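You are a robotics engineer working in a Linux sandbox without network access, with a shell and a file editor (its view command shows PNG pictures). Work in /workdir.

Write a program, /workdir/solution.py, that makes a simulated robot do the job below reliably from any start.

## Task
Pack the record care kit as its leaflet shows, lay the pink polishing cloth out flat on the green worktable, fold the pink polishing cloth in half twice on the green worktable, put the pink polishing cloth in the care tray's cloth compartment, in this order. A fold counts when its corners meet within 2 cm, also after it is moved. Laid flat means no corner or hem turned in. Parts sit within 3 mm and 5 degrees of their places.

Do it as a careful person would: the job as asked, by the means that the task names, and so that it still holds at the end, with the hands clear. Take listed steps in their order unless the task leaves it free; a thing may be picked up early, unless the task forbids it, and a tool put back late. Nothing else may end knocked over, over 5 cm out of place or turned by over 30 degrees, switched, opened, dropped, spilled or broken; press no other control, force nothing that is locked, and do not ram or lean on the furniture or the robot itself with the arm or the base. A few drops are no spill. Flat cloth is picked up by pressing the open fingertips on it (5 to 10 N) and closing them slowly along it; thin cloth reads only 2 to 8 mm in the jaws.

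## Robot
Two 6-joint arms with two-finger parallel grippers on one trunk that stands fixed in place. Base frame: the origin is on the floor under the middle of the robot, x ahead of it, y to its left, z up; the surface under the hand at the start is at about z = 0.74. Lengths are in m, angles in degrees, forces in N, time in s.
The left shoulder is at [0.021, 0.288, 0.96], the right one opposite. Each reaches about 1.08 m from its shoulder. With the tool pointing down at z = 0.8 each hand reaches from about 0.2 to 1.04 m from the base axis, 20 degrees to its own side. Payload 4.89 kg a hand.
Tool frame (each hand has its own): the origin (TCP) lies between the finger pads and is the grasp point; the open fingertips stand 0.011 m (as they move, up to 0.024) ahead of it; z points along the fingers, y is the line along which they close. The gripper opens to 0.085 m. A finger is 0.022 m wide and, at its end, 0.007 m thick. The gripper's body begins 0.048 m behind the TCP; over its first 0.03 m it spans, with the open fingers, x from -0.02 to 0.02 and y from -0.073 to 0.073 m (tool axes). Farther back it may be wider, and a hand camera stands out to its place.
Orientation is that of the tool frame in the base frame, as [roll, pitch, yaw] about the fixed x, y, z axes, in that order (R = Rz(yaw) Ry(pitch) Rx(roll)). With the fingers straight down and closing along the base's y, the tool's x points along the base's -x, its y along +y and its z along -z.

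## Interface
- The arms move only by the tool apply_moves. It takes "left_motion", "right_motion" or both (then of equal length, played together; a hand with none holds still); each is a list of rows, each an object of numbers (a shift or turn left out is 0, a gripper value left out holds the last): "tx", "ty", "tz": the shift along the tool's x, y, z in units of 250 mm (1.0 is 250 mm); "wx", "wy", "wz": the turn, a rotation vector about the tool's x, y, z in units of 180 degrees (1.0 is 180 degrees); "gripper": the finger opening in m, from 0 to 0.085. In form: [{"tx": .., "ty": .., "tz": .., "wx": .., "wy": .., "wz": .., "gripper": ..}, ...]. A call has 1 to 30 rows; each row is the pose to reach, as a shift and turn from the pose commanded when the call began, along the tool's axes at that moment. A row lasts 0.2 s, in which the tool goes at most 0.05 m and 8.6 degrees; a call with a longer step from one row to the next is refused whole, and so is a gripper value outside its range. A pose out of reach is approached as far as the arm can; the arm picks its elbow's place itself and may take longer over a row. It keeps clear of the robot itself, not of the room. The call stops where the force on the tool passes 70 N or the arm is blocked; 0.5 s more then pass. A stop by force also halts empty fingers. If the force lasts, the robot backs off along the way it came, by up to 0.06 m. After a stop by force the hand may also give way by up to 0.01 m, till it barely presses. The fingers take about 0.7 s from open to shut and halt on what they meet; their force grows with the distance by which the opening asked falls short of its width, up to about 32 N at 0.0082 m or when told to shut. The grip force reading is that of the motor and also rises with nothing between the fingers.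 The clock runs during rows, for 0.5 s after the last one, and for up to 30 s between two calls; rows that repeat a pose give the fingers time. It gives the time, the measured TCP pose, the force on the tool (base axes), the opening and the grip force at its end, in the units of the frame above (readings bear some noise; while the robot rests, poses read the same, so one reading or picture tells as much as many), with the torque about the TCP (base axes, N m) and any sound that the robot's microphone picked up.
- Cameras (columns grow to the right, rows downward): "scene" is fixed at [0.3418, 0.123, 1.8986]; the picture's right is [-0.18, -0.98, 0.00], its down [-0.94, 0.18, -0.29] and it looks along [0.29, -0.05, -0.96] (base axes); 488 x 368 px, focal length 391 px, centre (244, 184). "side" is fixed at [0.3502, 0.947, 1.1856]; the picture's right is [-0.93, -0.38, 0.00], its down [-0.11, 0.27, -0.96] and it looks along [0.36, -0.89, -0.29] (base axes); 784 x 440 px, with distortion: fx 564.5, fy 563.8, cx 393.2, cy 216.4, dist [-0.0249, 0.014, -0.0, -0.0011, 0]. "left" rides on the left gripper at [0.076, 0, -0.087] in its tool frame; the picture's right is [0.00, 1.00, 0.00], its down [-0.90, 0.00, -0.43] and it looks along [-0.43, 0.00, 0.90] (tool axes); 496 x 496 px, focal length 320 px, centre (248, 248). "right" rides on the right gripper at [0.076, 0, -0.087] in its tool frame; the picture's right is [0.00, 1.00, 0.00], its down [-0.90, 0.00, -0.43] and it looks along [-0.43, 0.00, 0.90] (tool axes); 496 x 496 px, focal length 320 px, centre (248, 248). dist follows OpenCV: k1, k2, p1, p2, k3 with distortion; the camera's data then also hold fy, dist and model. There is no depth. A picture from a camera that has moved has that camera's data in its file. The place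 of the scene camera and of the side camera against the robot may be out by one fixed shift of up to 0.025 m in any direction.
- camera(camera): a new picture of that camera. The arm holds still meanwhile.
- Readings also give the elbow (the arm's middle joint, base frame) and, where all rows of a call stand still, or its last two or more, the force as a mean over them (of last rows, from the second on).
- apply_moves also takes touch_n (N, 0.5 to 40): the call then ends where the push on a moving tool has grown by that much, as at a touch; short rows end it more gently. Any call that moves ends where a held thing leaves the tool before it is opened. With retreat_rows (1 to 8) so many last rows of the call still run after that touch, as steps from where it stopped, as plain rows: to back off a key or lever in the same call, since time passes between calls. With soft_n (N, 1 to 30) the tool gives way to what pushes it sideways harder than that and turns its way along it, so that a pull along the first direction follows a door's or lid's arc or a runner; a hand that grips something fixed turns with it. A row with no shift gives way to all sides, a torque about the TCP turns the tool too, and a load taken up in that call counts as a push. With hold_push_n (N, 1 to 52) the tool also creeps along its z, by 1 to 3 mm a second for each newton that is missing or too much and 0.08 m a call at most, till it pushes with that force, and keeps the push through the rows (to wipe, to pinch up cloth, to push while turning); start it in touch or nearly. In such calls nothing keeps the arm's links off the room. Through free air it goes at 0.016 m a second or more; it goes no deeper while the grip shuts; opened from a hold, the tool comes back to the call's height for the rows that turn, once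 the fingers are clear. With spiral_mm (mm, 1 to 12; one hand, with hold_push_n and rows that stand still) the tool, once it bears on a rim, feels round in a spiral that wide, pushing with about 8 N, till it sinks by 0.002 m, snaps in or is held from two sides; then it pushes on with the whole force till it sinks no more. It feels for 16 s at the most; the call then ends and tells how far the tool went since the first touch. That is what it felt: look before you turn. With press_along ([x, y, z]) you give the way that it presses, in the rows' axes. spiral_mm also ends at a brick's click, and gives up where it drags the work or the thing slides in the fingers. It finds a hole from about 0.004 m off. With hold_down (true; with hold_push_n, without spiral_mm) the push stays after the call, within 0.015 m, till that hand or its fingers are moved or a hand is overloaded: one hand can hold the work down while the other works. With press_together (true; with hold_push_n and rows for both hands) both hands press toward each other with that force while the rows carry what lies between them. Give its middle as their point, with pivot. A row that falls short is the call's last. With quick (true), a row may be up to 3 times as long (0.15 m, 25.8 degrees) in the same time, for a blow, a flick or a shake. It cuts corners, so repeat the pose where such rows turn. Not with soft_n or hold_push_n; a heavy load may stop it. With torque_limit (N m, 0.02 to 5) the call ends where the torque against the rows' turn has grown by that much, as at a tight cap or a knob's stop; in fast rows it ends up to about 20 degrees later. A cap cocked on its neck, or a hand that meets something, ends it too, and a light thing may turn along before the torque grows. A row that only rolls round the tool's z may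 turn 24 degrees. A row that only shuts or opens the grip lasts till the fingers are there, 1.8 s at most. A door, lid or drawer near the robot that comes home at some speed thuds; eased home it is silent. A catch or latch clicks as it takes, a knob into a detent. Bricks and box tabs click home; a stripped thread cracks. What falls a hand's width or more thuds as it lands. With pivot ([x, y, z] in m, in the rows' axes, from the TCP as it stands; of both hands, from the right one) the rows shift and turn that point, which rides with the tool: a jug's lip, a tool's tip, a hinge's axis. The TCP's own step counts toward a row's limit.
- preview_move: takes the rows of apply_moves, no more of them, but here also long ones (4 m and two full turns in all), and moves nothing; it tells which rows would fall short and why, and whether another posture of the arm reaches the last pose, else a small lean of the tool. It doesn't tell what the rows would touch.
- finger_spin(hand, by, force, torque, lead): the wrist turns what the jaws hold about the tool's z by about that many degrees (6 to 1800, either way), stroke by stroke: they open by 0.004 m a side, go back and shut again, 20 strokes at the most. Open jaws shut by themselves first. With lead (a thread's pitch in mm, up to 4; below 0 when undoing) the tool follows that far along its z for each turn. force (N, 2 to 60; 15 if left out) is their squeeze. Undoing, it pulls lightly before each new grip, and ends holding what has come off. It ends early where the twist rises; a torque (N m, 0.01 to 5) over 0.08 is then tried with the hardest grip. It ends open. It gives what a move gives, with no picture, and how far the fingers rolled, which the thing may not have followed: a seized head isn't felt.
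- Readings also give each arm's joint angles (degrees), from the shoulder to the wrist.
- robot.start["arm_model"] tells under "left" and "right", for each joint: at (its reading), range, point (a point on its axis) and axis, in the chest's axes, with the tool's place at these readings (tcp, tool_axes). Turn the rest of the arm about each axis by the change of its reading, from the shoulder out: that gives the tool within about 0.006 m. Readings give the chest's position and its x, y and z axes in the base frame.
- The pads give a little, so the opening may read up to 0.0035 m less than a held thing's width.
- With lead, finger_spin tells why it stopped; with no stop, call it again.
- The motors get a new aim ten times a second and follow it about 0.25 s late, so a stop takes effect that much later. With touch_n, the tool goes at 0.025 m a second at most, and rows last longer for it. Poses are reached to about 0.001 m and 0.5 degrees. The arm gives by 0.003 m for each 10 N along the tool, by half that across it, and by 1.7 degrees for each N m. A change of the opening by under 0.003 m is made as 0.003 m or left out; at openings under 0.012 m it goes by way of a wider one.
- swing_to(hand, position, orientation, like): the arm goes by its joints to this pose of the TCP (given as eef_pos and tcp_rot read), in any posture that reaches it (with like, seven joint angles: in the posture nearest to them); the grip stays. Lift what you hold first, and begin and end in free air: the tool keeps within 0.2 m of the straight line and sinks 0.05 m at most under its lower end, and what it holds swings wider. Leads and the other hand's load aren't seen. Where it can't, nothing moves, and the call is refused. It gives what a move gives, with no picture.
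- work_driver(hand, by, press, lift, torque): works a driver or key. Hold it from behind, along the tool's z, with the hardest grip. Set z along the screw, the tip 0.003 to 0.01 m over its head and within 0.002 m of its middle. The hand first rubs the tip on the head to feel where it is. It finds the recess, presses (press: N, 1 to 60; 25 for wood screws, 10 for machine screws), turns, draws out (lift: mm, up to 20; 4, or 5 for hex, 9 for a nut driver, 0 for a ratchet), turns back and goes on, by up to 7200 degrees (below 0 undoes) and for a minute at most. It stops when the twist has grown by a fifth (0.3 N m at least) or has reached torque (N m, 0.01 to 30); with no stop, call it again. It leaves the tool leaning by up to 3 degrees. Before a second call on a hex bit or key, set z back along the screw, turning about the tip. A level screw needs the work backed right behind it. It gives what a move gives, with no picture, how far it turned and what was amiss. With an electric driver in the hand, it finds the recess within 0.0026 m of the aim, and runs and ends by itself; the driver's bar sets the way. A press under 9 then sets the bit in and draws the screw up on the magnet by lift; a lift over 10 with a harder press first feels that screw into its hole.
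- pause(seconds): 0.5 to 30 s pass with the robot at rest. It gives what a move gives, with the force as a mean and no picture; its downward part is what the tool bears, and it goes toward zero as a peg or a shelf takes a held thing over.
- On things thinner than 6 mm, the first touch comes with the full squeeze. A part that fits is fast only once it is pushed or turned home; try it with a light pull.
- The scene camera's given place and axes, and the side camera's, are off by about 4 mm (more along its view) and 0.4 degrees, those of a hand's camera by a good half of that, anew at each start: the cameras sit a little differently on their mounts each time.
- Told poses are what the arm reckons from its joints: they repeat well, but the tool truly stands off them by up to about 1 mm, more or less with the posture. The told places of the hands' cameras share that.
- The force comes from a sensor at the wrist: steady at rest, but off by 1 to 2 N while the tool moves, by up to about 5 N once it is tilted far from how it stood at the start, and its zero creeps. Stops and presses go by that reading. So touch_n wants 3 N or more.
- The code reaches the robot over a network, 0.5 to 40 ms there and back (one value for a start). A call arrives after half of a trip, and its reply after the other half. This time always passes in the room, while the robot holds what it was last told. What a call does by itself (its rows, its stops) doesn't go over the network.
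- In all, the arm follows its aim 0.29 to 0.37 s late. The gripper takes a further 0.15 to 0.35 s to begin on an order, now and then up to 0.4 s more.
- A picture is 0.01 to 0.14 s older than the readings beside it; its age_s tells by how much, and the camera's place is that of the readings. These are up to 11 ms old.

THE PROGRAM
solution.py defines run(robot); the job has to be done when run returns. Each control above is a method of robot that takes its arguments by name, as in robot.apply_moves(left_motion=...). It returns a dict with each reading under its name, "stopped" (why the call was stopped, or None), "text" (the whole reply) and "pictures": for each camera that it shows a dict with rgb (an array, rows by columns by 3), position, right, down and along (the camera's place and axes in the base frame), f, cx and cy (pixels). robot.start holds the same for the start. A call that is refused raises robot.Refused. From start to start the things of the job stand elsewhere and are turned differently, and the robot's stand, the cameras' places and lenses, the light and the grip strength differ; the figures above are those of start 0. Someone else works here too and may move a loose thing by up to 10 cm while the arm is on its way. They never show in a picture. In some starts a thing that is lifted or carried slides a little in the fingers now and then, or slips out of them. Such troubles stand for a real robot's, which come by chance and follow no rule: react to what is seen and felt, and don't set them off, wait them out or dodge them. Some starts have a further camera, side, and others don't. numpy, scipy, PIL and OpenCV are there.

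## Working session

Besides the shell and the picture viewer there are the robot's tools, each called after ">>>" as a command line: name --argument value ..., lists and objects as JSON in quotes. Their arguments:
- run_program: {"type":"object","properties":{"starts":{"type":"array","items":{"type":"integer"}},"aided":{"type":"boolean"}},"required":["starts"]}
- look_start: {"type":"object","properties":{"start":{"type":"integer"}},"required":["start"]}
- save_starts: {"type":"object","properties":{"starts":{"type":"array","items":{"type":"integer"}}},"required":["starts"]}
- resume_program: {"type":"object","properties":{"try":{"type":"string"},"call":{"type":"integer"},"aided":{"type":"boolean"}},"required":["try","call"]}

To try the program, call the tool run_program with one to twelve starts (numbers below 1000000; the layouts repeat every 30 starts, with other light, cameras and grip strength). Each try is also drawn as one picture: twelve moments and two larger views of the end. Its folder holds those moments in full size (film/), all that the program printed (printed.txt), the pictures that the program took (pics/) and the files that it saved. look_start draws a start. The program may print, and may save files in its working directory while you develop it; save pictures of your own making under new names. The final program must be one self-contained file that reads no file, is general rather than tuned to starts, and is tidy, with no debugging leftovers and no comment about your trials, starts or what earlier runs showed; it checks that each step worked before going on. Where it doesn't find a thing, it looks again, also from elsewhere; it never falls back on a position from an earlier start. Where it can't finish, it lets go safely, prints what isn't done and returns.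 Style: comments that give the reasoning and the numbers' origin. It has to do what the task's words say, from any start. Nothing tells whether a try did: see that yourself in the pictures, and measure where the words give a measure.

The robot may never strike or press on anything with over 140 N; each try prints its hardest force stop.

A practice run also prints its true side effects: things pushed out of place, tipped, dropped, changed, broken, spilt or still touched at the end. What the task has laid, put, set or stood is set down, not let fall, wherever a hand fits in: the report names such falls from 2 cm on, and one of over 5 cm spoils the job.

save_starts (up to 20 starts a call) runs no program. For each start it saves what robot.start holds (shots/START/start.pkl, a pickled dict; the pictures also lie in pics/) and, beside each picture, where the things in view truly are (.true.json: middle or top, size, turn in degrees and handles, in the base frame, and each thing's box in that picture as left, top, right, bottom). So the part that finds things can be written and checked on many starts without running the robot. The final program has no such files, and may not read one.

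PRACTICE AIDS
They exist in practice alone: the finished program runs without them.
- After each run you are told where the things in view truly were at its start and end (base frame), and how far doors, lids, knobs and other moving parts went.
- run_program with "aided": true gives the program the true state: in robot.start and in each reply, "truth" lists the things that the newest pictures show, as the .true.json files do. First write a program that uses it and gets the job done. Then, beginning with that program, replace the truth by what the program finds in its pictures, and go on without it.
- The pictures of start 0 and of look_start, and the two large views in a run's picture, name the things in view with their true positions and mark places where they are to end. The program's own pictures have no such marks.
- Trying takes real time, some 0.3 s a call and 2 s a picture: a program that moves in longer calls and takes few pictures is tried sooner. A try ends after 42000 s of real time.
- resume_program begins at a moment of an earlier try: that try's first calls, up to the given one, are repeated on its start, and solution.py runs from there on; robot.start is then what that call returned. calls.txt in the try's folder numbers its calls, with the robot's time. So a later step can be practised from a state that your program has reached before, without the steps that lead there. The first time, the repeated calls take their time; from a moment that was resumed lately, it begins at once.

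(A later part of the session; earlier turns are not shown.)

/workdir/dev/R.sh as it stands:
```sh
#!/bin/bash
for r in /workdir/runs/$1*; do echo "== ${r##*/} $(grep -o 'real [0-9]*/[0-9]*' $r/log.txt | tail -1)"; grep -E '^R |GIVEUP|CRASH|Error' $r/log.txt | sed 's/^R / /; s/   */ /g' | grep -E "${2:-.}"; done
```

```bash
cd /workdir; dev/R.sh 066 | cut -c1-220
```

```text
== 066_start110 real 3/1059
 strip far -6 -2 near -1 -2 z 3 1 3 5 top 13 ord 0123
 P 0 o36 F10 d18 w0.5 first10 delta -4 gap 3.2 3.2 gath 18 14 21 21
 spoilt
GIVEUP dev time
== 066_start123 real 3/1194
 strip far -6 -0 near -2 -1 z 3 1 3 4 top 12 ord 0123
 across 26 45 gap 1.6 moved 9 9 5 6 al -25 -16 6 11
 right down True
 hang | al -8 -47 -44 lat -66 -97 -26 dz -74 -74 -55 top 152 | err 130 
 free | al 39 29 -23 lat -58 -60 20 dz 19 -6 -5 top 31 | err 103 spans [162. 168.]
GIVEUP dev time
== 066_start124 real 3/1156
 strip far 2 -1 near -2 1 z 1 1 4 12 top 12 ord 1230
 across 26 45 gap 2.0 moved 21 14 5 15 al -25 -7 4 16
 right down True
 hang | al 20 -58 -47 lat -128 -85 -30 dz -69 -69 -48 top 151 | err 147 
 free | al 43 -14 -7 lat -111 -64 2 dz 0 0 0 top 32 | err 123 spans [151. 160.]
GIVEUP dev time
== 066_start126 real 2/1456
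 strip far -7 -0 near -4 -2 z 2 1 4 5 top 13 ord 0123
 P 0 o42 F28 d6 w1.0 first0 delta -5 gap 2.8 3.1 gath 20 18 18 18
 P 1 o36 F28 d12 w1.0 first10 delta -5 gap 2.8 3.1 gath 20 6 9 20
 P 2 o36 F17 d12 w1.0 first10 delta -6 gap 3.9 3.1 gath 14 16 23 22
 P 3 o42 F28 d12 w0.5 first10 delta -6 gap 3.9 3.1 gath 10 12 26 28
 P 4 o36 F10 d18 w1.0 first0 delta -7 gap 2.5 2.8 gath 16 10 9 6
 P 5 o54 F17 d18 w1.0 first10 delta -7 gap 10.9 2.8 gath 16 16 20 20
 hang | al 7 -32 -9 lat -59 -55 10 dz -23 -22 14 top 152 | err 80 
 free | al 23 35 -28 lat -64 -54 21 dz 14 0 1 top 33 | err 99 spans [153. 179.]
== 066_start140 real 3/985
 strip far -7 -0 near -4 -2 z 3 1 3 5 top 12 ord 0123
 P 0 o54 F10 d6 w0.5 first10 delta -5 gap 11.2 3.6 gath 20 17 21 28
 P 1 o42 F10 d12 w0.5 first22 delta -7 gap 4.3 6.0 gath 16 17 24 27
 P 2 o48 F28 d6 w0.5 first10 delta -8 gap 4.3 3.2 gath 15 14 25 29
 P 3 o54 F17 d12 w1.0 first22 delta -7 gap 11.6 2.8 gath 18 17 19 21
 spoilt
== 066_start351 real 4/1137
 strip far -4 -2 near -1 -2 z 2 1 3 4 top 11 ord 0123
 P 0 o36 F10 d18 w1.0 first10 delta -3 gap 2.5 3.2 gath 18 15 11 15
 P 1 o54 F28 d18 w0.5 first22 delta -3 gap 5.3 3.2 gath 32 32 26 31
 spoilt
GIVEUP dev time
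== 066_start421 real 4/1236
 strip far 1 2 near -0 -1 z 3 1 2 7 top 10 ord 1230
 P 0 o36 F10 d18 w1.0 first0 delta 1 gap 4.6 4.2 gath 16 16 17 17
 P 1 o48 F28 d6 w0.5 first22 delta 1 gap 4.2 2.7 gath 35 31 39 33
 spoilt
GIVEUP dev time
== 066_start451 real 3/1089
 strip far 4 2 near 1 -1 z 4 1 1 4 top 6 ord 1230
 across 26 45 gap 2.0 moved 2 -0 -1 -2 al -12 -2 7 10
 right down True
 hang | al -73 -78 -85 lat -66 -60 -42 dz -66 -66 -54 top 151 | err 119 
 free | al 43 16 -3 lat -49 -51 -0 dz -2 -2 -2 top 35 | err 67 spans [147. 158.]
GIVEUP dev time
== 066_start883 real 1/1093
 strip far -7 -1 near -4 -1 z 2 1 1 3 top 13 ord 0123
 across 34 45 gap 3.1 moved 7 8 20 17 al -16 -15 25 21
 right down True
 hang | al -12 -27 -41 lat -5 -45 -22 dz 5 -77 -54 top 157 | err 93 
 free | al -18 54 6 lat -10 -30 -5 dz 0 2 0 top 51 | err 75 spans [143. 149.]
GIVEUP dev time
== 066_start913 real 2/1198
 strip far -15 -5 near -7 -1 z 3 2 1 2 top 13 ord 0123
 P 0 o36 F28 d18 w0.5 first0 delta -11 gap 1.5 2.8 gath 19 2 7 15
 spoilt
GIVEUP dev time
== 066_start94 real 3/1097
 strip far 5 -1 near 1 -1 z 2 2 1 3 top 9 ord 1230
 P 0 o42 F28 d18 w1.0 first10 delta 3 gap 6.0 3.3 gath 15 15 18 19
 P 1 o48 F28 d12 w0.5 first22 delta 2 gap 3.9 3.3 gath 33 22 24 32
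 spoilt
GIVEUP dev time
== 066_start96 real 3/1119
 strip far 4 3 near 1 -1 z 5 1 1 3 top 7 ord 1230
 P 0 o54 F28 d18 w1.0 first0 delta 2 gap 5.2 3.6 gath 19 18 25 38
 P 1 o36 F10 d6 w0.5 first0 delta -3 gap 3.2 3.6 gath 12 11 12 9
 P 2 o42 F10 d12 w0.5 first10 delta 0 gap 5.6 3.6 gath 12 13 23 22
 spoilt
GIVEUP dev time
```

```bash
cd /workdir; cat src/62_hands.py src/66_fold.py src/90_run.py
```

```text
# ------------------------------------------------------------------------------------------------
# Handling cloth
# ------------------------------------------------------------------------------------------------

AHEAD, LEFT = np.eye(2)
SIDES = {"left": LEFT, "right": -LEFT}
ASIDE = {"left": tool([0.42, 0.62, 1.02]), "right": tool([0.45, -0.30, 1.02])}
LIGHT_PRESS = 7.0                   # the middle of what the job's notes give for a pinch
FIRM_PRESS = 17.0
CLOSING_STEP = 0.012
GIVE = 0.00038                      # per newton: the arm's 0.3 mm, and a little for pads and cloth
FULL_STRETCH = 0.98                 # beyond this the elbow is so straight that moves fall short

# A way to take the cloth: the tool's pose with its fingertips on the ground, and the opening it starts from.
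Pinch = collections.namedtuple("Pinch", "frame opening")


def level(vector, z=0.0):
    return np.array([*vector[:2], z])


def tip_of(frame):
    return apply(frame, [0, 0, fingertip(0.0)])


def with_tip(point, yaw=0.0, lean=(0.0, 0.0)):
    """Like tool(), but with the shut fingertips at the point."""
    frame = tool(np.zeros(3), yaw, lean)
    return shifted(frame, point - tip_of(frame))


def pinch_at(point, yaw, opening, lean, ground):
    rotation = tool(np.zeros(3), yaw, lean)[:3, :3]
    rise = abs(rotation[2, :2]) @ [0.011, opening / 2 + 0.007]
    return Pinch(pose(level(point, ground + rise) - rotation[:, 2] * fingertip(opening), rotation), opening)


def trailing(length, drag, low=0.006):
    """Marks for laying down a cloth that hangs that far, and dragging it on by that much.

    A cloth dragged over the ground sags so that it spans about 1 - height^2 of its length. On that
    parabola it stays taut: its lower edge trails instead of being tucked under, and it doesn't arch.
    """
    return [(low + (length - low) * height, (length + drag - 0.012) * (1 - height ** 2))
            for height in np.linspace(1, 0, 11)] + [(low, length + drag)]


class ClothHands:
    """Looks at the cloth, takes it, lays it and lets it go."""

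    def __init__(self, bench):
        self.bench, self.arms = bench, bench.arms
        self.plan = Plan((0.15, -0.30), (1.15, 0.80), 0.005)
        self.bare = None            # the cells of the plan where nothing but the cloth lies on the table
        self.far_x = None           # where the shelf begins
        self.spot = None            # the middle of the place where the cloth is laid out
        self.place = None           # where it was last seen or laid

    def rise(self):
        # An arm that is folded up close to the trunk only comes free forward.
        for ahead in (0.0, 0.06):
            low = {hand: at_height(shifted(frame, level(ahead * AHEAD)), SAFE_Z)
                   for hand, frame in self.arms.aim.items() if frame[2, 3] < SAFE_Z - 0.005}
            if low:
                self.arms.move(**low)

    def aside(self, hand):
        """Out of the other hand's way and view. If that one bars the way, it goes first."""
        for mover in (hand, OTHER[hand], hand):
            if dist(self.arms.aim[hand][:3, 3], ASIDE[hand][:3, 3]) > 0.05:
                self.arms.travel(**{mover: ASIDE[mover]})

    def view_of(self, point, height, stances=(("right", 0), ("right", -115), ("left", 0), ("left", 90))):
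        """A view from above by the first hand and yaw that reach; the right camera is the calibrated one."""
        for hand, yaw in stances:
            frame = overlook(point, height, yaw)
            if self.arms.stretch(hand, frame) < FULL_STRETCH:
                break
        self.rise()
        self.aside(OTHER[hand])
        self.arms.travel(grip={hand: WIDE_OPEN}, **{hand: frame})
        return self.bench.look(hand)

    def survey(self):
        """Map the bare table left of the tray, and choose a spot with room that both hands reach."""
        bare = np.zeros(self.plan.shape, bool)
        for point in ((0.55, 0.10), (0.70, 0.25), (0.66, 0.46)):
            view = self.view_of(point, 0.46, [("left", 90)])
            image, seen = self.plan.straighten(view, np.maximum(view.odds("table"), pink_in(view)), TABLE_Z)
            bare |= seen & (image > 0.5)
            cloth = Outline.find(view)
            self.place = cloth.middle if cloth else self.place
        self.bare = ndimage.binary_opening(ndimage.binary_fill_holes(ndimage.binary_closing(bare, iterations=2)),
                                           iterations=3)
        if not self.bare.any():
            raise GiveUp("no bare table was found for the cloth")
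        # The shelf overhangs the table's far edge by 50 mm.
        self.far_x = self.plan.points[self.bare][:, 0].max() - 0.06
        free = self.bare & (self.plan.points[..., 0] < self.far_x - 0.03)
        for part, frame in self.bench.places().items():
            # A hand's camera sticks out by 0.1 m, low enough to meet a bottle.
            free &= dist(self.plan.points, part.middle(frame)[:2]) > part.radius + 0.07 * (part.height > 0.05)
        room = ndimage.distance_transform_cdt(np.pad(free, 1))[1:-1, 1:-1] * self.plan.cell
        # 50 mm all round the flat cloth is enough. Of such places the one toward the right arm is taken.
        merit = 10 * np.minimum(room, CLOTH_SIDE / 2 + 0.05) - dist(self.plan.points, [0.58, 0.0])
        self.spot = self.plan.place(np.unravel_index(merit.argmax(), merit.shape))

    def see(self, heights=(0.40, 0.44, 0.48), z=TABLE_Z + 0.002):
        """The cloth's whole outline. If it isn't where it was, the table is searched."""
        aims = [self.spot + shift for shift in ([0, 0], [0.15, 0.2], [-0.1, 0.2], [0, -0.3], [0, -0.6])]
        for aim in aims if self.place is None else [self.place] + aims:
            for height in heights:
                aim = np.array([np.clip(aim[0], 0.42, min(self.far_x - 0.12, 0.86)), aim[1]])
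                cloth = Outline.find(self.view_of(aim, height), z)
                if cloth is None:
                    break
                aim = self.place = cloth.middle
                if cloth.real.all():
                    break
            if cloth is not None:
                return cloth
        raise GiveUp("the cloth was not found")

    def ground_at(self, point):
        """The height of what lies under the cloth there."""
        if outside(TRAY_SIZE, apply(inverse(self.bench.tray), level(point))) < 0:
            return POCKET_FLOOR
        return TABLE_Z if self.plan.read(self.bare, point) > 0.5 else BOARD_Z

    def is_clear(self, hand, frame, opening):
        """Whether the arm reaches this pose, and the hand there is clear of all but the table and the cloth."""
        points = apply(frame, hand_points(opening)) + 0.005 * UP
        low = points[points[:, 2] < BOARD_Z, :2]
        return (self.arms.stretch(hand, frame) < FULL_STRETCH and dist(frame[:2, 3], self.arms.axis[hand]) > 0.29
                and all(self.plan.read(self.bare, point) > 0.5 for point in low[::5])
                and points[:, 0].max() < self.far_x and self.bench.clearance(points) > 0.003)

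    def pinches(self, hand, yaw, ways, roll=(0.0, 0.0), ground=TABLE_Z):
        """A pinch for each (point, opening), leaning along the pads if reach or room ask for it; or None."""
        for lean in (0, 8, -8, 16, -16, 24, -24):
            pinches = [pinch_at(point, yaw, opening, roll + lean * toward(yaw), ground) for point, opening in ways]
            if all(self.is_clear(hand, *pinch) for pinch in pinches):
                return pinches
        return None

    def reaching(self, hand, point, yaw, lean=(0.0, 0.0)):
        """The pose with the fingertips at the point, leaning toward the arm's shoulder as far as its reach needs."""
        for angle in range(0, 42, 2):
            frame = with_tip(point, yaw, lean + angle * unit(self.arms.axis[hand] - point[:2]))
            if self.arms.stretch(hand, frame) < FULL_STRETCH - 0.01:
                break
        return frame

    def yaws_for(self, hand, point, yaw, goal, turn):
        """Those of the jaws' two like yaws from which the wrist can go on to the goal, turning that much."""
        slack, slack_later = self.arms.slack_yaw(hand, point), self.arms.slack_yaw(hand, goal)
        options = slack + wrap(yaw + np.array([0, 180]) - slack)
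        return [option for option in options
                if max(abs(option - slack), abs(option + turn - slack_later)) < WRIST_RANGE - 10]

    def tip(self, hand):
        return tip_of(self.arms.aim[hand])

    def yaw(self, hand):
        return self.arms.split(hand, self.arms.aim[hand])[1]

    def lean(self, hand):
        return -left_of(np.degrees(self.arms.split(hand, self.arms.aim[hand])[0][:2]))

    def holds(self, *hands):
        """Empty jaws shut to 0.4 mm or less; cloth keeps them 0.7 mm apart or more."""
        return all(0.0006 < self.arms.gap(hand) < 0.016 for hand in hands)

    def approach(self, **pinches):
        """Bring the hands over these pinches; a hand that has none makes way."""
        self.rise()
        if len(pinches) == 1:
            self.aside(OTHER[next(iter(pinches))])
        else:
            # A hand that is over the cloth makes way first, so that the two come in from their own sides.
            self.arms.travel(**{hand: shifted(pinches[hand].frame, level(0.08 * SIDES[hand], 0.16)) for hand in HANDS})
        return self.arms.travel(grip={hand: pinch.opening for hand, pinch in pinches.items()},
                                **{hand: shifted(pinch.frame, 0.10 * UP) for hand, pinch in pinches.items()})

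    def set_down(self, **pinches):
        """Lower the open fingertips till they all but touch."""
        def above(hand, height):
            return shifted(pinches[hand].frame, height * UP)

        return (self.arms.move(grip={hand: pinch.opening for hand, pinch in pinches.items()}, settle=2,
                               **{hand: above(hand, 0.03) for hand in pinches})
                and self.arms.play({hand: [above(hand, height) for height in (0.015, 0.006, 0.003, 0.003)]
                                    for hand in pinches}))

    def lift(self, hands, height):
        return self.arms.move(settle=1, **{hand: shifted(self.arms.pose(hand), height * UP) for hand in hands})

    def press(self, hands, force):
        """Bear down steadily, by aiming as much lower as the arm gives. hold_push_n hunts at such forces."""
        for _ in range(3):
            missing = {hand: force - self.arms.force(hand)[2] for hand in hands}
            if max(map(abs, missing.values())) > 2.0:
                self.arms.play({hand: [shifted(self.arms.aim[hand], -GIVE * missing[hand] * UP)] * 3
                                for hand in hands}, sprung=True)

    def close(self, hands, firmly=False, drift=(0.0, 0.0)):
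        """Press with the open fingertips, and close them in steps.

        Pressed firmly, a lower layer is gathered as much as the upper one. With a drift, the hand follows
        the closing that way, so that the finger on that side stays where it is.
        """
        # Cloth that slides from under a finger ends the call, so it is taken up again where it stopped.
        for _ in range(3):
            if firmly:
                self.press(hands, FIRM_PRESS)
            count = max(5, round(max(map(self.arms.gap, hands)) / CLOSING_STEP * (2 if any(drift) else 1)))
            tracks, steps = {}, {}
            for hand in hands:
                gaps = np.linspace(self.arms.gap(hand), 0, count + 1)
                steps[hand] = [None] * 3 + list(gaps[1:] * (gaps[1:] > 0.012))
                tracks[hand] = [self.arms.aim[hand]] * (3 + count)
                if firmly or any(drift):
                    # The fingers begin a row later than the arm, and their tips advance as they close.
                    steps[hand] += [None] * 3
                    tracks[hand] = [shifted(self.arms.aim[hand], level((gaps[0] - gap) / 2 * np.array(drift),
                                                                       firmly * 0.6 * (fingertip(gap) - fingertip(gaps[0]))))
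                                    for gap in np.pad(np.maximum(gaps, 0.006), (3, 2), "edge")]
            self.arms.play(tracks, steps, **{"sprung": True} if firmly else {"hold_push_n": LIGHT_PRESS})
            if not self.arms.reply["stopped"]:
                break
        # Friction on the table may stall the fingers; they finish as the hand comes off it.
        self.lift(hands, 0.010)

    def take(self, manner=None, **choices):
        """Each hand tries its list of pinches till it has cloth; tell whether all then have."""
        if not all(choices.values()) or not self.approach(**{hand: pinches[0] for hand, pinches in choices.items()}):
            return False
        for pinches in zip(*choices.values()):
            empty = {hand: pinch for hand, pinch in zip(choices, pinches) if not self.holds(hand)}
            if self.set_down(**empty):
                self.close(empty, **manner or {})
            if self.holds(*choices):
                return True
        return False

    def drape(self, hands, way, marks, lean=0.0, ground=TABLE_Z, **pace):
        """Lower what hangs from the hands while they move that way, so that it lies out behind them.

        The marks give the fingertips' height over the ground and the way they have gone by then.
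        A hand that is lower than the other stays that much lower.
        """
        tracks, top = {}, max(self.tip(hand)[2] for hand in hands)
        for hand in hands:
            start, yaw = self.tip(hand) + (ground - top) * UP, self.yaw(hand)
            splay = left_of(way) * (self.lean(hand) @ left_of(way))
            tracks[hand] = [self.reaching(hand, start + level(way * run, height), yaw, splay + lean * way)
                            for height, run in marks]
        return self.arms.move(**{"step": 0.035, **pace}, **tracks) and self.holds(*hands)

    def unpinch(self, hands, opening):
        """Open the fingers while they press, which draws the pinched pleat flat again."""
        openings = [None] * 3 + list(np.linspace(0.016, opening, 4))
        self.arms.play({hand: [backed_off(self.arms.aim[hand], fingertip(gap or 0.0) - fingertip(0.0)) for gap in openings]
                        for hand in hands}, {hand: openings for hand in hands}, hold_push_n=4.0)

    def let_go(self, *hands):
        """Open close over the ground, and draw the fingers out along their length."""
        for _ in range(4):
            heights = {hand: self.tip(hand)[2] - self.ground_at(self.tip(hand)[:2]) for hand in hands if self.holds(hand)}
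            high = {hand: shifted(self.arms.aim[hand], (0.015 - height) * UP) for hand, height in heights.items() if height > 0.028}
            if high:
                self.arms.move(step=0.025, **high)
        self.arms.set_grip(**{hand: max(self.arms.gap(hand), 0.022) for hand in hands})
        self.arms.move(step=0.025, **{hand: backed_off(self.arms.aim[hand], 0.05) for hand in hands})

# ------------------------------------------------------------------------------------------------
# Folding and stowing the cloth
# ------------------------------------------------------------------------------------------------

FOLD_OPENINGS = (0.046, 0.054, 0.040)   # narrower jaws raise no pleat, much wider ones a flat-topped one
STRIP_OPENINGS = [0.047, 0.050]         # the pleat has to be so high that its inner layer reaches the pads
STRIP_HEADING = 15                      # nearer to straight ahead, the two wrists would meet
HALF_HANG = 0.113                       # how far half the cloth hangs below the fingertips, less the pleat
LEAD = 30                               # the hands' lean into the way they go as they lay a fold down
EDGE_PINCHES = ((0.012, 0.050), (0.015, 0.060))
STOW_REACH = 0.036                      # the held place ends this far beyond the compartment's middle
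RUN_UP = 0.17                           # from this far before that middle the cloth is drawn straight in
OVER_THE_RIM = ((-0.15, TRAY_TOP + 0.022), (-0.10, TRAY_TOP + 0.029), (-0.03, TRAY_TOP + 0.022),
                (0.015, TRAY_TOP), (STOW_REACH, POCKET_FLOOR + 0.006))
TWO_PLEATS = 0.00305
FOLD_TRIES = 5


def lies_folded(cloth, length):
    """Whether the outline is that of a neat fold, half the cloth's side wide and that long.

    A fold's bulge and the blur add some 5 mm to each span; layers that miss each other add their offset.
    """
    excess = cloth.spans() - [CLOTH_SIDE / 2, length]
    return (excess.min() > -0.015 and excess.max() < 0.018 and cloth.sides().min() > CLOTH_SIDE / 2 - 0.018
            and cloth.area > 0.9 * length * CLOTH_SIDE / 2)


class Folder(Flattener):
    """Folds the flat cloth twice and lays it into the tray."""

    def lay_doubled(self, heading, new_heading, way, end, hang, drag):
        """Lift the cloth by the two ends of the fold to be, turn it, and lay it down with that fold at `end`.

        Its halves hang alike, so their corners meet without being aimed at. They flare by some 25 mm, which
        the lean and the drag take out of the half that comes to lie underneath.
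        """
        tips = np.array([self.tip(hand)[:2] for hand in HANDS])
        middle, start, tracks = tips.mean(0), end - (hang + drag) * way, {}
        for hand, side in SIDES.items():
            tracks[hand] = []
            for share in np.linspace(0, 1, 6):
                turn = share * (new_heading - heading)
                point = middle + share * (start - middle) + side[1] * dist(*tips) / 2 * toward(heading + turn)
                tracks[hand].append(self.reaching(hand, level(point, TABLE_Z + hang + 0.022),
                                                  self.yaw(hand) + turn, self.lean(hand) + share * LEAD * way))
        self.place = end - 0.06 * way
        if self.arms.move(step=0.03, settle=2, **tracks):
            self.drape(HANDS, way, trailing(hang, drag), LEAD)

    def fold_once(self, cloth):
        """Double the cloth from the middles of its side hems, into a strip that points at the robot."""
        outs = {hand: cloth.axis(side) for hand, side in SIDES.items()}
        heading, way = bearing(outs["left"]), toward(STRIP_HEADING - 90)
        points = {hand: cloth.edge(out) - 0.010 * out for hand, out in outs.items()}
        if self.take(**{hand: self.pinches(hand, heading, [(points[hand], opening) for opening in FOLD_OPENINGS])
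                        for hand in HANDS}):
            self.lay_doubled(heading, STRIP_HEADING, way, self.spot + 0.05 * way, HALF_HANG, drag=0.075)
        self.let_go(*HANDS)

    def bite_again(self, hand, pinch):
        """Set the pleat down, open astride it and gather as much again, while the other hand keeps its hold."""
        self.lift(HANDS, -0.007)
        self.arms.play({hand: [self.arms.aim[hand]] * 4}, {hand: pinch.opening})
        self.arms.play({hand: [shifted(pinch.frame, 0.003 * UP)] * 2})
        self.close([hand], firmly=True)
        self.lift([OTHER[hand]], 0.007)

    def fold_twice(self, cloth):
        """Double the strip from the middles of its long sides: its fold on the right, its hems on the left.

        The pads overhang the edges, so that both layers rise. The right hand leans off to leave the wrists room.
        """
        out = cloth.axis(LEFT)
        heading, way = bearing(out), left_of(out)
        hems, fold = cloth.edge(out) - 0.006 * out, cloth.edge(-out) + 0.009 * out
        left = self.pinches("left", heading - 180, [(hems, opening) for opening in STRIP_OPENINGS])
        right = self.pinches("right", heading, [(fold, opening) for opening in STRIP_OPENINGS], -5 * out)
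        if self.take({"firmly": True}, left=left, right=right):
            # At the hems nothing ties the lower layer to the upper one, and a low pleat of it can spring out.
            if self.arms.gap("left") < TWO_PLEATS:
                self.bite_again("left", left[-1])
            if self.holds(*HANDS):
                self.lay_doubled(heading, heading, way, self.spot + 0.075 * way, HALF_HANG, drag=0.125)
        self.let_go(*HANDS)

    @property
    def bay(self):
        return apply(self.bench.tray, [CLOTH_BAY[0], 0, 0])[:2]

    def way_in(self):
        """Points on the table that the cloth is drawn past, and the way along which it then enters the tray."""
        to_foam = unit(self.bench.tray[:2, 3] - self.bay)
        if to_foam @ LEFT < 0:
            return [self.bay - RUN_UP * to_foam], to_foam
        # The compartment is at the tray's other end. The cloth goes along behind the tray, and a little
        # too far, since what trails cuts the corner.
        way = left_of(to_foam)
        return [self.bay - (RUN_UP + 0.02) * way + ahead * to_foam for ahead in (0.46, -0.24)], way

    def plan_stowing(self, edge, out, way):
        """A hand that can take the cloth at this edge and end in the compartment, its pinches and its yaw."""
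        turn, end = wrap(bearing(way) - bearing(out)), self.bay + STOW_REACH * way
        for hand in ("right", "left"):
            for yaw in self.yaws_for(hand, edge, bearing(out) + 90, end, turn):
                # The hand leans so that one finger stands on the table and the other on the four layers.
                pinches = self.pinches(hand, yaw, [(edge - depth * out, opening) for depth, opening in EDGE_PINCHES],
                                       5 * out)
                released = with_tip(level(end + 0.012 * way, POCKET_FLOOR + 0.006), yaw + turn)
                if pinches and self.is_clear(hand, released, 0.030):
                    return hand, pinches, yaw
        return None

    def stow(self, cloth):
        """Take the folded cloth by its second fold, which wraps all its layers, and draw it over the rim.

        Its loose corners stay on the ground, one on the other; hanging free they would part.
        """
        out = cloth.axis(-AHEAD)
        points, way = self.way_in()
        plan = self.plan_stowing(cloth.edge(out), out, way)
        if plan is None:
            return
        hand, pinches, yaw = plan
        if self.take({"drift": -out}, **{hand: pinches}):
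            held = self.tip(hand)[:2]
            legs = list(zip([held] + points, points))
            turns = [np.clip(wrap(bearing(goal - start) - bearing(out)), -60, 120) for start, goal in legs]
            # It is first turned on the spot, so that it is never pushed.
            radius = dist(held, cloth.middle)
            path = [self.reaching(hand, level(held + radius * (toward(bearing(out) + turn) - out), TABLE_Z + 0.02), yaw + turn)
                    for turn in np.linspace(0, turns[0], 5)[1:]]
            legs[0] = tip_of(path[-1])[:2], points[0]
            path += [self.reaching(hand, level(start + share * (goal - start), TABLE_Z + 0.035), yaw + turn)
                     for (start, goal), turn in zip(legs, turns) for share in (0.3, 0.7)]
            yaw += wrap(bearing(way) - bearing(out))
            path += [self.reaching(hand, level(self.bay + run * way, z), yaw) for run, z in OVER_THE_RIM]
            if self.arms.move(step=0.022, **{hand: path[:-3]}):
                self.midway(hand)
                if self.arms.move(step=0.018, settle=1, **{hand: path[-3:]}):
                    self.midway(hand)
                    # The hand moves on as it opens, so that the rear finger doesn't push the upper layer back.
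                    self.arms.play({hand: [shifted(self.arms.aim[hand], level(run * way))
                                           for run in (0, 0.004, 0.008, 0.012, 0.012)]},
                                   {hand: [0.016, 0.023, 0.030, None, None]})
                    self.place = self.bay
        self.let_go(hand)

    def midway(self, hand):
        pass

    def fold(self, cloth):
        """Fold the flat cloth twice; returns its outline, or None if a fold isn't neat."""
        for step, length, z in ((self.fold_once, CLOTH_SIDE, 0.002), (self.fold_twice, CLOTH_SIDE / 2, 0.004)):
            before = cloth.area
            for _ in range(3):
                step(cloth)
                cloth = self.see((0.34, 0.42, 0.48), TABLE_Z + z)
                if cloth.area < 0.95 * before:      # else the hands missed it, and it lies as it did
                    break
            if not lies_folded(cloth, length):
                return None
        return cloth

    def put_away(self, cloth):
        """Stow the folded cloth, and tell whether it then lies in its compartment, still folded."""
        for _ in range(3):
            self.bench.track_tray([self.view_of(self.bench.tray[:2, 3], 0.36)])
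            self.stow(cloth)
            cloth = self.see((0.30, 0.40), POCKET_FLOOR + 0.004)
            if self.ground_at(cloth.middle) > TABLE_Z:
                break
            cloth = Outline.find(cloth.view, TABLE_Z + 0.004)
            if not lies_folded(cloth, CLOTH_SIDE / 2):
                return False
        self.bench.track_tray([self.view_of(self.bench.tray[:2, 3], 0.36)])
        points = apply(inverse(self.bench.tray), np.insert(cloth.points, 2, 0, axis=1)) - [CLOTH_BAY[0], 0, 0]
        # Laying it down leaves a wave or two in it, so its outline is less even than on the table.
        return outside(CLOTH_BAY[1], points).max() < 0.002 and abs(cloth.spans() - CLOTH_SIDE / 2).max() < 0.027

    def finish(self):
        """Lay flat, fold and stow; whatever goes amiss on the way, the cloth is laid flat again."""
        self.survey()
        for _ in range(FOLD_TRIES):
            cloth = self.fold(self.lay_flat())
            if cloth and self.put_away(cloth):
                return
        raise GiveUp("the cloth does not lie neatly folded in its compartment")


# ------------------------------------------------------------------------------------------------
# The job
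# ------------------------------------------------------------------------------------------------

def stand_clear(packer, folder):
    """Set down whatever is held, and take both hands up."""
    if packer.part is not None and packer.holding():
        try:
            packer.set_down()
        except GiveUp:
            # With no free place for it, the part goes down where the hand is.
            packer.arms.move(right=at_height(packer.arms.aim["right"], TABLE_Z), step=0.005, options={"touch_n": 4})
            packer.let_go(packer.width + RELEASE)
    holding = [hand for hand in HANDS if folder.holds(hand)]
    if holding and folder.bare is not None:
        folder.let_go(*holding)
    folder.rise()


def run(robot):
    bench = Bench(robot)
    packer, folder = Packer(bench), Folder(bench)
    undone = ["packing the kit", "laying the cloth flat, folding it and stowing it"]
    try:
        bench.take_stock()
        packer.pack_all()
        undone.pop(0)
        folder.finish()
        undone = ["the last check of the kit"]
        packer.pack_all()
        print("The kit is packed, and the cloth lies folded twice in its compartment.")
    except (GiveUp, robot.Refused) as trouble:
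        print(f"Stopped, because {trouble}. Not done: {'; '.join(undone)}.")
    stand_clear(packer, folder)
```

```bash
cd /workdir; cat src/64_flatten.py; cat dev/k0.py; cat dev/c0.py
```

```text
# ------------------------------------------------------------------------------------------------
# Laying the cloth flat
# ------------------------------------------------------------------------------------------------

# A corner pinch's distance behind the tip, and its opening. Astride the corner, the fingers stand on the
# table and buckle up all that lies between them. On top of it, they gather the upper layer alone.
ASTRIDE, ON_TOP = (0.013, 0.060), (0.028, 0.046)
HANG_Z = TABLE_Z + 0.34             # from here the cloth hangs free, whichever points are held
HEM_APART = CLOTH_SIDE - 0.022       # the fingertips' distance with a hem just straight between them
# The hands' heights and ways as they lay the spread cloth down, one pair a row. They start briskly, so that the
# lower corners swing back before they land and aren't run over; they end slowly, so that the cloth isn't thrown.
SWEEP = ((0.225, 0.085), (0.175, 0.165), (0.125, 0.215), (0.100, 0.242), (0.075, 0.266), (0.050, 0.287),
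         (0.025, 0.304), (0.006, 0.317), (0.006, 0.330))
FLATTEN_ROUNDS = 36

# For each hand its pinches and its final yaw, and the way in which the hands move as they lay the cloth down.
Spread = collections.namedtuple("Spread", "pinches yaws way")


def lies_flat(cloth, share=0.955):
    """Whether the outline has that share of the cloth's area, its sides' length and four square corners.

    Ripples take up to 5 % off the area, a hem turned in by a finger's width 8 %. A corner turned in
    leaves two blunt ones, and hems that are rolled toward a corner make it pointed.
    """
    square = [corner.tip for corner in cloth.corners() if 60 < corner.angle < 110]
    return (cloth.area > share * CLOTH_SIDE ** 2 and cloth.sides().min() > (share - 0.005) * CLOTH_SIDE
            and all(any(dist(tip, point) < 0.008 for tip in square) for point in cloth.quad()))


class Flattener(ClothHands):
    """Opens the cloth by hanging it from two corners and dragging it down onto the table."""

    def __init__(self, bench):
        super().__init__(bench)
        self.tried = []             # places where the hands have just been; other corners go before these
        self.untouched = True       # whether the cloth still lies as it was found
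        self.stuck = False          # whether the last spreading opened the cloth no further

    @property
    def landing(self):
        """Where a corner is drawn to: the spot's corner nearest to the right arm."""
        return self.spot - [0.10, 0.09]

    def worth(self, corner):
        return corner.chance * 0.4 ** sum(dist(corner.tip, point) < 0.04 for point in self.tried)

    def facing(self, corner):
        return unit(self.landing - corner.tip) @ corner.out

    def pairs(self, cloth, corners):
        """Pairs of corners with their worth as the two ends of a hem, best first."""
        rated = []
        for a, b in itertools.combinations(corners, 2):
            apart = dist(a.tip, b.tip) / CLOTH_SIDE
            # A hem in sight is no longer than the cloth's side; hung by a diagonal, the cloth stays doubled.
            fit = 0.04 if apart > 1.06 else apart ** 1.5 * (1.0 if cloth.between(a, b) < 1.07 * CLOTH_SIDE else 0.15)
            if apart > 0.35:
                rated.append((self.worth(a) * self.worth(b) * fit, a, b))
        return sorted(rated, key=lambda entry: -entry[0])

    def pinches_for(self, hand, corner, yaw):
        ways = (ON_TOP, ASTRIDE) if self.stuck and corner.angle > 75 else (ASTRIDE, ON_TOP)
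        fingers = [corner.tip - 0.016 * corner.out + side * left_of(corner.out) for side in (-0.035, 0.035)]
        return self.pinches(hand, yaw, [(corner.tip - depth * corner.out, opening) for depth, opening in ways],
                            ground=max(map(self.ground_at, fingers)))

    def hanging(self, way, apart, yaws, z):
        """Both hands' poses over the end of the spot from which the cloth is laid that way."""
        middle = self.spot + 0.015 * AHEAD - way * (CLOTH_SIDE / 2 + 0.055)
        return {hand: self.reaching(hand, level(middle + SIDES[hand] * apart / 2, z), yaws[hand]) for hand in HANDS}

    def plan_spread(self, cloth, **corners):
        """How to spread the cloth by these two corners, or None if the arms can't take them."""
        across = corners["left"].tip - corners["right"].tip
        apart, heading = np.linalg.norm(across), bearing(across)
        # The wrists meet unless the right hand is well beside the left arm, or far behind the left hand.
        beside = heading - bearing(corners["left"].tip - self.arms.axis["left"])
        if heading > 120 or apart < np.interp(beside, (25, 40, 65), (0.235, 0.20, 0.14), left=1):
            return None
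        # The cloth stays on the side of the hem where it lies now, so that its corners aren't turned over.
        way = AHEAD * np.sign((cloth.points.mean(0) - corners["right"].tip) @ left_of(across))
        pinches, yaws = {}, {}
        for hand, side in SIDES.items():
            corner = corners[hand]
            turn = 90 - heading + wrap(bearing(way + side) - bearing(corner.out) - 90 + heading)
            for yaw in self.yaws_for(hand, corner.tip, bearing(-corner.out), self.spot + CLOTH_SIDE / 2 * side, turn):
                camera_between = toward(yaw) @ unit(across) * side[1] > 0.3
                if not pinches.get(hand) and (apart > 0.21 or not camera_between):
                    pinches[hand], yaws[hand] = self.pinches_for(hand, corner, yaw), yaw + turn
            if not pinches.get(hand) or self.ground_at(corner.tip) > TABLE_Z:
                return None
        return Spread(pinches, yaws, way)

    def spread(self, pinches, yaws, way):
        """Lift two corners, draw them apart till the cloth is taut, and lay it down; tell whether that went well."""
        def apart():
            return dist(*map(self.tip, HANDS))

        taut_z, laid = TABLE_Z + CLOTH_SIDE + 0.03, False
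        if not self.take(**pinches):
            self.tried += [pinches[hand][0].frame[:2, 3] for hand in HANDS if not self.holds(hand)]
        elif self.lift(HANDS, 0.12) and self.arms.move(**self.hanging(way, apart() - 0.01, yaws, HANG_Z)):
            taut = not self.arms.move(step=0.005, options={"touch_n": 3}, **self.hanging(way, HEM_APART, yaws, HANG_Z))
            laid = (self.holds(*HANDS) and self.arms.move(**self.hanging(way, apart() - 0.005 * taut, yaws, taut_z))
                    and self.drape(HANDS, way, SWEEP, step=0.13, turn=20.0, settle=1, options={"quick": True}))
        if laid:
            self.unpinch(HANDS, 0.050)
            self.place, self.tried = self.spot, [self.tip(hand)[:2] for hand in HANDS]
        # If one hand has lost its corner on the way, the other lays the cloth out alone.
        holding = [hand for hand in HANDS if self.holds(hand)]
        if len(holding) == 1 and self.tip(holding[0])[2] > TABLE_Z + 0.05:
            self.let_go(OTHER[holding[0]])
            self.arms.move(**{OTHER[holding[0]]: at_height(self.arms.aim[OTHER[holding[0]]], SAFE_Z + 0.1)})
            self.aside(OTHER[holding[0]])
            self.draw(holding[0], self.yaw(holding[0]), hang=True)
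        else:
            self.let_go(*HANDS)
        return laid

    def slack_way(self, cloth):
        """The direction, toward the spot, of that middle line which ripples have shortened more."""
        way = min(map(cloth.axis, (AHEAD, LEFT)), key=lambda out: (cloth.edge(out) - cloth.edge(-out)) @ out)
        return way if way @ (self.spot - cloth.middle) > 0 else -way

    def smooth(self, cloth, way, length=0.035):
        """Drag the cloth on under the open fingertips, by the middle of the hem that faces that way.

        A hem sags between the hands that hold its ends, and that leaves a ridge behind it.
        """
        out = cloth.axis(way)
        hem = cloth.edge(out) - 0.005 * out
        for hand in sorted(HANDS, key=lambda hand: abs(dist(hem, self.arms.axis[hand]) - 0.65)):
            ends = self.pinches(hand, wrap(bearing(out), 180), [(hem, WIDE_OPEN), (hem + length * out, WIDE_OPEN)])
            if ends and self.approach(**{hand: ends[0]}) and self.set_down(**{hand: ends[0]}):
                self.press([hand], LIGHT_PRESS)
                self.arms.move(step=0.007, options={"sprung": True},
                               **{hand: shifted(self.arms.aim[hand], level(length * out))})
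                self.lift([hand], 0.03)
                return

    def draw(self, hand, yaw, hang):
        """Bring the held corner to the landing with the rest trailing behind, low or after hanging it free."""
        start = self.spot + [0.12, 0.11 if hand == "left" else -0.02] if hang else self.tip(hand)[:2]
        way = unit(self.landing - start)
        path = [shifted(self.arms.aim[hand], 0.06 * UP), self.reaching(hand, level(start, HANG_Z), yaw)] if hang else []
        path += [self.reaching(hand, level(self.landing - back * way, TABLE_Z + z), yaw)
                 for back, z in ((0.03, 0.02), (0.0, 0.006))]
        if self.arms.move(step=0.035, **{hand: path}):
            self.place, self.tried = self.landing - 0.13 * way, [self.landing]
        else:
            self.tried.append(start)
        self.let_go(hand)

    def pull(self, corner):
        """Draw one corner to where the right hand has room for it; tell whether a hand could get at it.

        Dragged outward over the table, the cloth unrolls. A corner that faces elsewhere would be dragged
        over the heap, so then the cloth is hung up and laid down afresh.
        """
        away = self.landing - corner.tip
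        hang = np.linalg.norm(away) < 0.08 or self.facing(corner) < -0.45 or self.ground_at(corner.tip) > TABLE_Z
        turn = wrap(bearing(-AHEAD - LEFT if hang else away) - bearing(corner.out))
        for hand in HANDS:
            for yaw in self.yaws_for(hand, corner.tip, bearing(-corner.out), self.landing, turn):
                pinches = self.pinches_for(hand, corner, yaw)
                if not pinches:
                    continue
                if self.take(**{hand: pinches}):
                    self.draw(hand, yaw + turn, hang)
                else:
                    self.tried.append(corner.tip)
                    self.let_go(hand)
                return True
        return False

    def choose_spread(self, cloth, pulled):
        """The plan for the best pair of corners that the arms can take. After a pull any fair pair will do."""
        pairs = self.pairs(cloth, cloth.corners())
        plans = (self.plan_spread(cloth, left=left, right=right) for worth, a, b in pairs
                 if worth >= (0.15 if pulled else 0.4) * pairs[0][0] for left, right in ((a, b), (b, a)))
        return next(filter(None, plans), None)

    def pull_best(self, cloth):
        """Pull the most promising corner that a hand can get at, or else the middle of a side.

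        A cloth that was let fall lies in pleats along the heap's length; drawn across them, it opens most.
        """
        corners = sorted(cloth.corners(), key=lambda corner: -self.worth(corner) * (1.3 + self.facing(corner)))
        if self.untouched:
            corners, self.untouched = [cloth.prong(self.landing)] + corners, False
        blunt = [Corner(cloth.edge(out), out, 180, 0.0, 0.0) for out in (-AHEAD, LEFT, -LEFT, AHEAD)]
        if not any(map(self.pull, corners + blunt)):
            raise GiveUp("no hand gets at the cloth")

    def lay_flat(self):
        """Work at the cloth till it lies flat, and return its outline."""
        share, misses, last, laid_toward = 0.0, 0, None, None
        for round_number in range(FLATTEN_ROUNDS):
            cloth = self.see()
            # Much handling leaves creases that don't lie down again, so a little more is allowed for them.
            if lies_flat(cloth, np.interp(round_number, (5, 14), (0.955, 0.93))):
                return cloth
            before, share = share, cloth.area / CLOTH_SIDE ** 2
            self.stuck = not self.stuck and share < 1.1 * before < 0.7
            # Hands and fingers need 25 mm of bare table round a corner, so an open cloth is kept off the board.
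            crowding = self.spot[1] - CLOTH_SIDE / 2 - cloth.points[:, 1].min()
            if last == "spread" and share > 0.82 or last == "pull" and share > 0.88:
                self.smooth(cloth, laid_toward if last == "spread" else self.slack_way(cloth))
                last = "smooth"
                continue
            if last != "shift" and share > 0.6 and 0.012 < crowding < 0.07:
                self.smooth(cloth, LEFT, crowding + 0.015)
                last = "shift"
                continue
            # A heap hides its hems, so it is drawn out first; so is a cloth that twice wouldn't be spread.
            pulled = last in ("pull", "shift")
            plan = self.choose_spread(cloth, pulled) if misses < 2 and (pulled or share > 0.45) else None
            if plan is None:
                self.pull_best(cloth)
                misses, last = 0, "pull"
            elif self.spread(*plan):
                misses, last, laid_toward = 0, "spread", plan.way
            else:
                misses, last = misses + 1, "miss"
        raise GiveUp("the cloth could not be laid flat")


import random as _random
RNG = _random.Random()
ORDER = [0, 1, 2, 3]; AX = [AHEAD]
def look_truth():
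    SPY[0].camera('scene'); return np.array(TRUTH['pink polishing cloth']['own_corners']) * 1000, 1000 * (TRUTH['pink polishing cloth']['top_z'] - TABLE_Z)
def side(): SPY[0].camera('side' if 'side' in SPY[0].start.get('pictures', {'side': 1}) else 'scene')
def f0(a): return ' '.join('%4.0f' % x for x in a)
def strip_order(u):
    S, top = look_truth(); far = np.argsort(-S[:, :2] @ u)
    # the upper layer is the one whose corners are higher on average
    a, b = far[:2]; na = [k for k in far[2:] if (k - a) % 2][0]; nb = [k for k in far[2:] if k != na][0]
    ORDER[:] = [a, b, nb, na] if S[a, 2] + S[na, 2] > S[b, 2] + S[nb, 2] else [b, a, na, nb]
    return S[ORDER], top
def rec_strip(tag, u):
    S, top = strip_order(u); v = left_of(u)
    log('R', tag, 'far', f0([(S[1] - S[0])[:2] @ u, (S[1] - S[0])[:2] @ v]), 'near', f0([(S[2] - S[3])[:2] @ u, (S[2] - S[3])[:2] @ v]), 'z', f0(S[:, 2] - 740), 'top %.0f' % top, 'ord', ''.join(map(str, ORDER)))
    return S
def rec(tag, u=None, cloth=None):
    u = AX[0] if u is None else u
    F, top = look_truth(); F = F[ORDER]; D = F - F[0]
    err = max(dist(a, b) for a in F for b in F)
    log('R', tag, '| al', f0(D[1:, :2] @ u), 'lat', f0(D[1:, :2] @ left_of(u)), 'dz', f0(D[1:, 2]), 'top %.0f' % top, '| err %.0f' % err, '' if cloth is None else 'spans %s' % (1000 * cloth.spans()).round())
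    return err
def flat_and_strip(f):
    for _ in range(2):
        cloth = f.lay_flat()
        f.fold_once(cloth); cloth = f.see((0.34, 0.42, 0.48), TABLE_Z + 0.002)
        if lies_folded(cloth, CLOTH_SIDE): return cloth
        log('R badstrip')
    raise GiveUp('no strip')
def iron(f, hand, points, yaw, force=12.0, opening=0.022):
    """Press the fingertips down at each point."""
    for k, point in enumerate(points):
        p = f.pinches(hand, yaw, [(point, opening)])
        if not p: log('R noiron'); return
        if k == 0: f.approach(**{hand: p[0]})
        f.arms.move(**{hand: [at_height(f.arms.aim[hand], max(f.arms.aim[hand][2, 3], p[0].frame[2, 3] + 0.025)), shifted(p[0].frame, 0.025 * UP)]})
        f.arms.play({hand: [shifted(p[0].frame, h * UP) for h in (0.012, 0.004, 0.003 - GIVE * force, 0.003 - GIVE * force, 0.003 - GIVE * force, 0.003 - GIVE * force)]}, sprung=True)
        log('  IRON', f.arms.force(hand))
        f.arms.move(**{hand: shifted(p[0].frame, 0.025 * UP)})
LIMIT[0] = 900
cheat()
def truth(tag):
    t = TRUTH.get('pink polishing cloth')
    if not t: return np.zeros((4, 3))
    C = np.array(t['own_corners']); d = lambda i, j: '%.0f' % (1000 * dist(C[i], C[j]))
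    log('CLOTH', tag, *['%.0f,%.0f,%.0f' % tuple((c - [0, 0, TABLE_Z]) * 1000) for c in C], 'open', t['lies_open'], 'top %.0f' % (1000 * (t['top_z'] - TABLE_Z)), 'd', d(0, 1), d(1, 2), d(2, 3), d(3, 0), 'x', d(0, 2), d(1, 3)); LAST[:] = C; return C
LAST = np.zeros((4, 3))
def who(tip):
    d = dist(LAST[:, :2], tip); return '*%d' % d.argmin() if d.min() < 0.015 else '-'
_see = ClothHands.see
def see(self, *a, **k):
    o = _see(self, *a, **k); C = truth('see'); q = o.quad()
    log('  OUT sides', (dist(q, np.roll(q, -1, 0)) * 1000).round(), 'span', (1000 * o.spans()).round(), 'area %.3f' % (o.area / CLOTH_SIDE ** 2), 'FLAT' * bool(lies_flat(o)), o.real.all(), *['%.0f,%.0f:%.2f%s' % (*c.tip * 1000, c.chance, who(c.tip)) for c in sorted(o.corners(), key=lambda c: -c.chance)[:5]])
    return o
ClothHands.see = see
_lg = ClothHands.let_go
def lg(self, *hands, **kw):
    SPY[0].camera('scene'); truth('letgo'); _lg(self, *hands, **kw)
ClothHands.let_go = lg
_dr = ClothHands.drape
def dr(self, hands, *a, **kw):
    SPY[0].camera('side' if 'side' in SPY[0].start.get('pictures', {'side': 1}) else 'scene'); truth('hanging')
    log('  GRIP', *['%s:%s/%.0f' % (h[0], dist(LAST, self.tip(h)).argmin(), 1000 * dist(LAST, self.tip(h)).min()) for h in hands], '%.0f' % (1000 * dist(*map(self.tip, HANDS))), a[0])
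    return _dr(self, hands, *a, **kw)
ClothHands.drape = dr
_pi = ClothHands.close
def pi(self, hands, **k):
    g = {h: self.arms.gap(h) for h in hands}; _pi(self, hands, **k)
    if SPY[0].tag.startswith(('fold_twice', 'stow')): SPY[0].camera(list(hands)[0]); truth('taken')
    log('  PINCH', *['%s %.0f,%.0f g%.0f lean%.0f -> %.1f;' % (h[0], *self.tip(h)[:2] * 1000, g[h] * 1000, np.hypot(*self.lean(h)), 1000 * self.arms.gap(h)) for h in hands])
ClothHands.close = pi
_su = ClothHands.survey
def su(self):
    _su(self); log('SPOT', self.spot, self.far_x, TRUTH.get('green worktable', {}).get('top'))
ClothHands.survey = su
trace(Flattener, 'smooth', 'spread', 'pull', 'draw', 'lay_flat', enter=True); trace(Folder, 'fold_once', 'fold_twice', 'stow', 'put_away', enter=True); trace(ClothHands, 'take', 'drape')

def prepare(robot):
    """Stock, the two parts left of the board, survey."""
    r = Spy(robot); SPY.append(r); bench = Bench(r)
    bench.take_stock(); _pickle.dump((bench.mount, bench.tray), open('mount.pkl', 'wb'))
    if not _os.environ.get('NOPACK'):
        packer = Packer(bench)
        for part in [p for p in KIT if TN[p.name].startswith(('silver', 'blue'))]:
            for k in range(1, 5):
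                if part not in bench.packed and (part not in bench.loose or part.middle(bench.loose[part])[1] > bench.tray[1, 3] + 0.12 or k > 1): packer.pack(part, k)
    f = Folder(bench); f.survey(); return r, f
def variant(n, salt=0):
    import zlib
    return zlib.crc32(repr((salt, SPY[0].start['pictures']['scene']['rgb'][::40, ::40].sum())).encode()) % n
def guarded(body):
    def run(robot):
        try: body(*prepare(robot)); log('DONE')
        except GiveUp as e: log('GIVEUP', e)
        except Exception:
            import traceback; log('CRASH', traceback.format_exc())
        SPY[0].camera('scene'); truth('end')
    return run
def cheat():
    """Corner chances and pairs from the truth."""
    def worth(self, c): return (1.0 if dist(LAST[:, :2], c.tip).min() < 0.009 else 0.3 if who(c.tip) != '-' else 0.05) * c.chance * 0.4 ** sum(dist(c.tip, p) < 0.04 for p in self.tried)
    Flattener.worth = worth
    old = Flattener.pairs
    def pairs(self, cloth, corners):
        odd = lambda a, b: (dist(LAST[:, :2], a.tip).argmin() - dist(LAST[:, :2], b.tip).argmin()) % 2
        return sorted([(w * (1 if odd(a, b) else 0.05), a, b) for w, a, b in old(self, cloth, corners)], key=lambda e: -e[0])
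    Flattener.pairs = pairs
LIMIT = [4800]
_see2 = ClothHands.see
def see2(self, *a, **k):
    if _time.time() - SPY[0].t0 > LIMIT[0] and SPY[0].tag.startswith('lay_flat'):
        _see2(self, *a, **k); raise GiveUp('dev time')
    return _see2(self, *a, **k)
ClothHands.see = see2
```

```bash
cd /workdir/dev; cat dl.py | head -30; python dl.py 063 064 065 066 2>&1 | cut -c1-200 | head -70
```

```text
import re,glob,sys,numpy as np
def C(l): return np.array([[float(x) for x in w.split(',')] for w in l.split()[2:6]])
for d in sorted(sum((glob.glob(f'/workdir/runs/{p}_*') for p in sys.argv[1:]),[])):
    L=open(d+'/log.txt').read().split('\n')
    for i,l in enumerate(L):
        if not l.startswith('> fold_once'): continue
        flat=C([x for x in L[:i] if x.startswith('CLOTH')][-1]); nx=[x for x in L[i:] if x.startswith('CLOTH')][:3]
        if len(nx)<3 or 'hanging' not in nx[0]: continue
        P=[x for x in L[i:] if 'PINCH' in x][0]; m=re.findall(r'[lr] (-?\d+),(-?\d+) g\d+ lean(\d+) -> ([\d.]+)',P)
        if len(m)<2: continue
        pl,pr=[np.array([float(a),float(b)]) for a,b,_,_ in m]
        o=np.argsort(-flat[:,0]); far=sorted(o[:2],key=lambda k:-flat[k,1]); near=sorted(o[2:],key=lambda k:-flat[k,1])  # left, right
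        e=(pl-pr)/np.linalg.norm(pl-pr); n=np.array([e[1],-e[0]])
        sh=[(flat[far[k]]-flat[near[k]])[:2]@e for k in (0,1)]
        off=[((flat[far[k]]+flat[near[k]])[:2]/2-p)@n for k,p in enumerate((pl,pr))]
        dep=[((flat[far[k]]+flat[near[k]])[:2]/2-p)@e*(1-2*k) for k,p in enumerate((pl,pr))]
        u=np.array([np.cos(np.radians(15)),np.sin(np.radians(15))])
        s=' '.join('|%4.0f %4.0f'%tuple((C(x)[far[k]]-C(x)[near[k]])[:2]@u for k in (0,1)) for x in nx)
        print(d[14:].replace('_start',':').ljust(8),'c%d%d'%(far[0],far[1]),'shear %3.0f %3.0f'%tuple(sh),'off %3.0f %3.0f'%tuple(off),'dep %3.0f %3.0f'%tuple(dep),'hd %3.0f'%np.degrees(np.arctan2(e[1],e[0])),'gap',m[0][3],m[1][3],s)
066:110  c12 shear  -7   0 off  -0  -2 dep  10  13 hd  92 gap 2.8 2.8 |  -9   -4 |  -5   -1 |  -6   -1
066:123  c12 shear  -4  -3 off   1  -0 dep  12  12 hd  92 gap 2.4 2.4 |  -7   -5 |  -6   -2 |  -6   -2
066:124  c23 shear   4   0 off   0   1 dep  11  13 hd  93 gap 2.8 2.8 |  -2   -2 |   3   -1 |   2   -2
066:126  c12 shear -10  -2 off  -1  -2 dep   7  11 hd  90 gap 2.8 2.5 |  -7   -2 |  -7   -4 |  -7   -4
066:140  c12 shear  -7  -1 off  -2  -1 dep  10  11 hd  91 gap 2.8 2.8 |  -9   -6 |  -7   -4 |  -7   -4
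066:351  c12 shear  -4  -2 off   0  -2 dep  11  13 hd  89 gap 2.7 2.7 |  -5   -4 |  -3   -2 |  -4   -1
066:421  c23 shear   2   3 off   1   0 dep   9   9 hd  93 gap 2.7 2.7 |   3    1 |   1    1 |   1   -0
066:451  c23 shear   5   4 off   0   1 dep   8  11 hd  92 gap 2.7 2.4 |   5    1 |   4    1 |   4    1
066:883  c12 shear -13  -2 off  -3   1 dep   7  13 hd  93 gap 2.7 2.7 |  -9   -7 |  -7   -4 |  -7   -4
066:913  c12 shear -19  -6 off  -1  -3 dep   7  14 hd 108 gap 2.8 2.8 | -19  -11 | -15   -7 | -15   -7
066:94   c23 shear   1   2 off   2   0 dep   6  12 hd  99 gap 2.7 2.7 |   1    1 |   6    1 |   5    1
066:96   c23 shear   4   3 off   0  -2 dep   9  11 hd  93 gap 2.8 2.8 |   5    0 |   4    1 |   4    1
```

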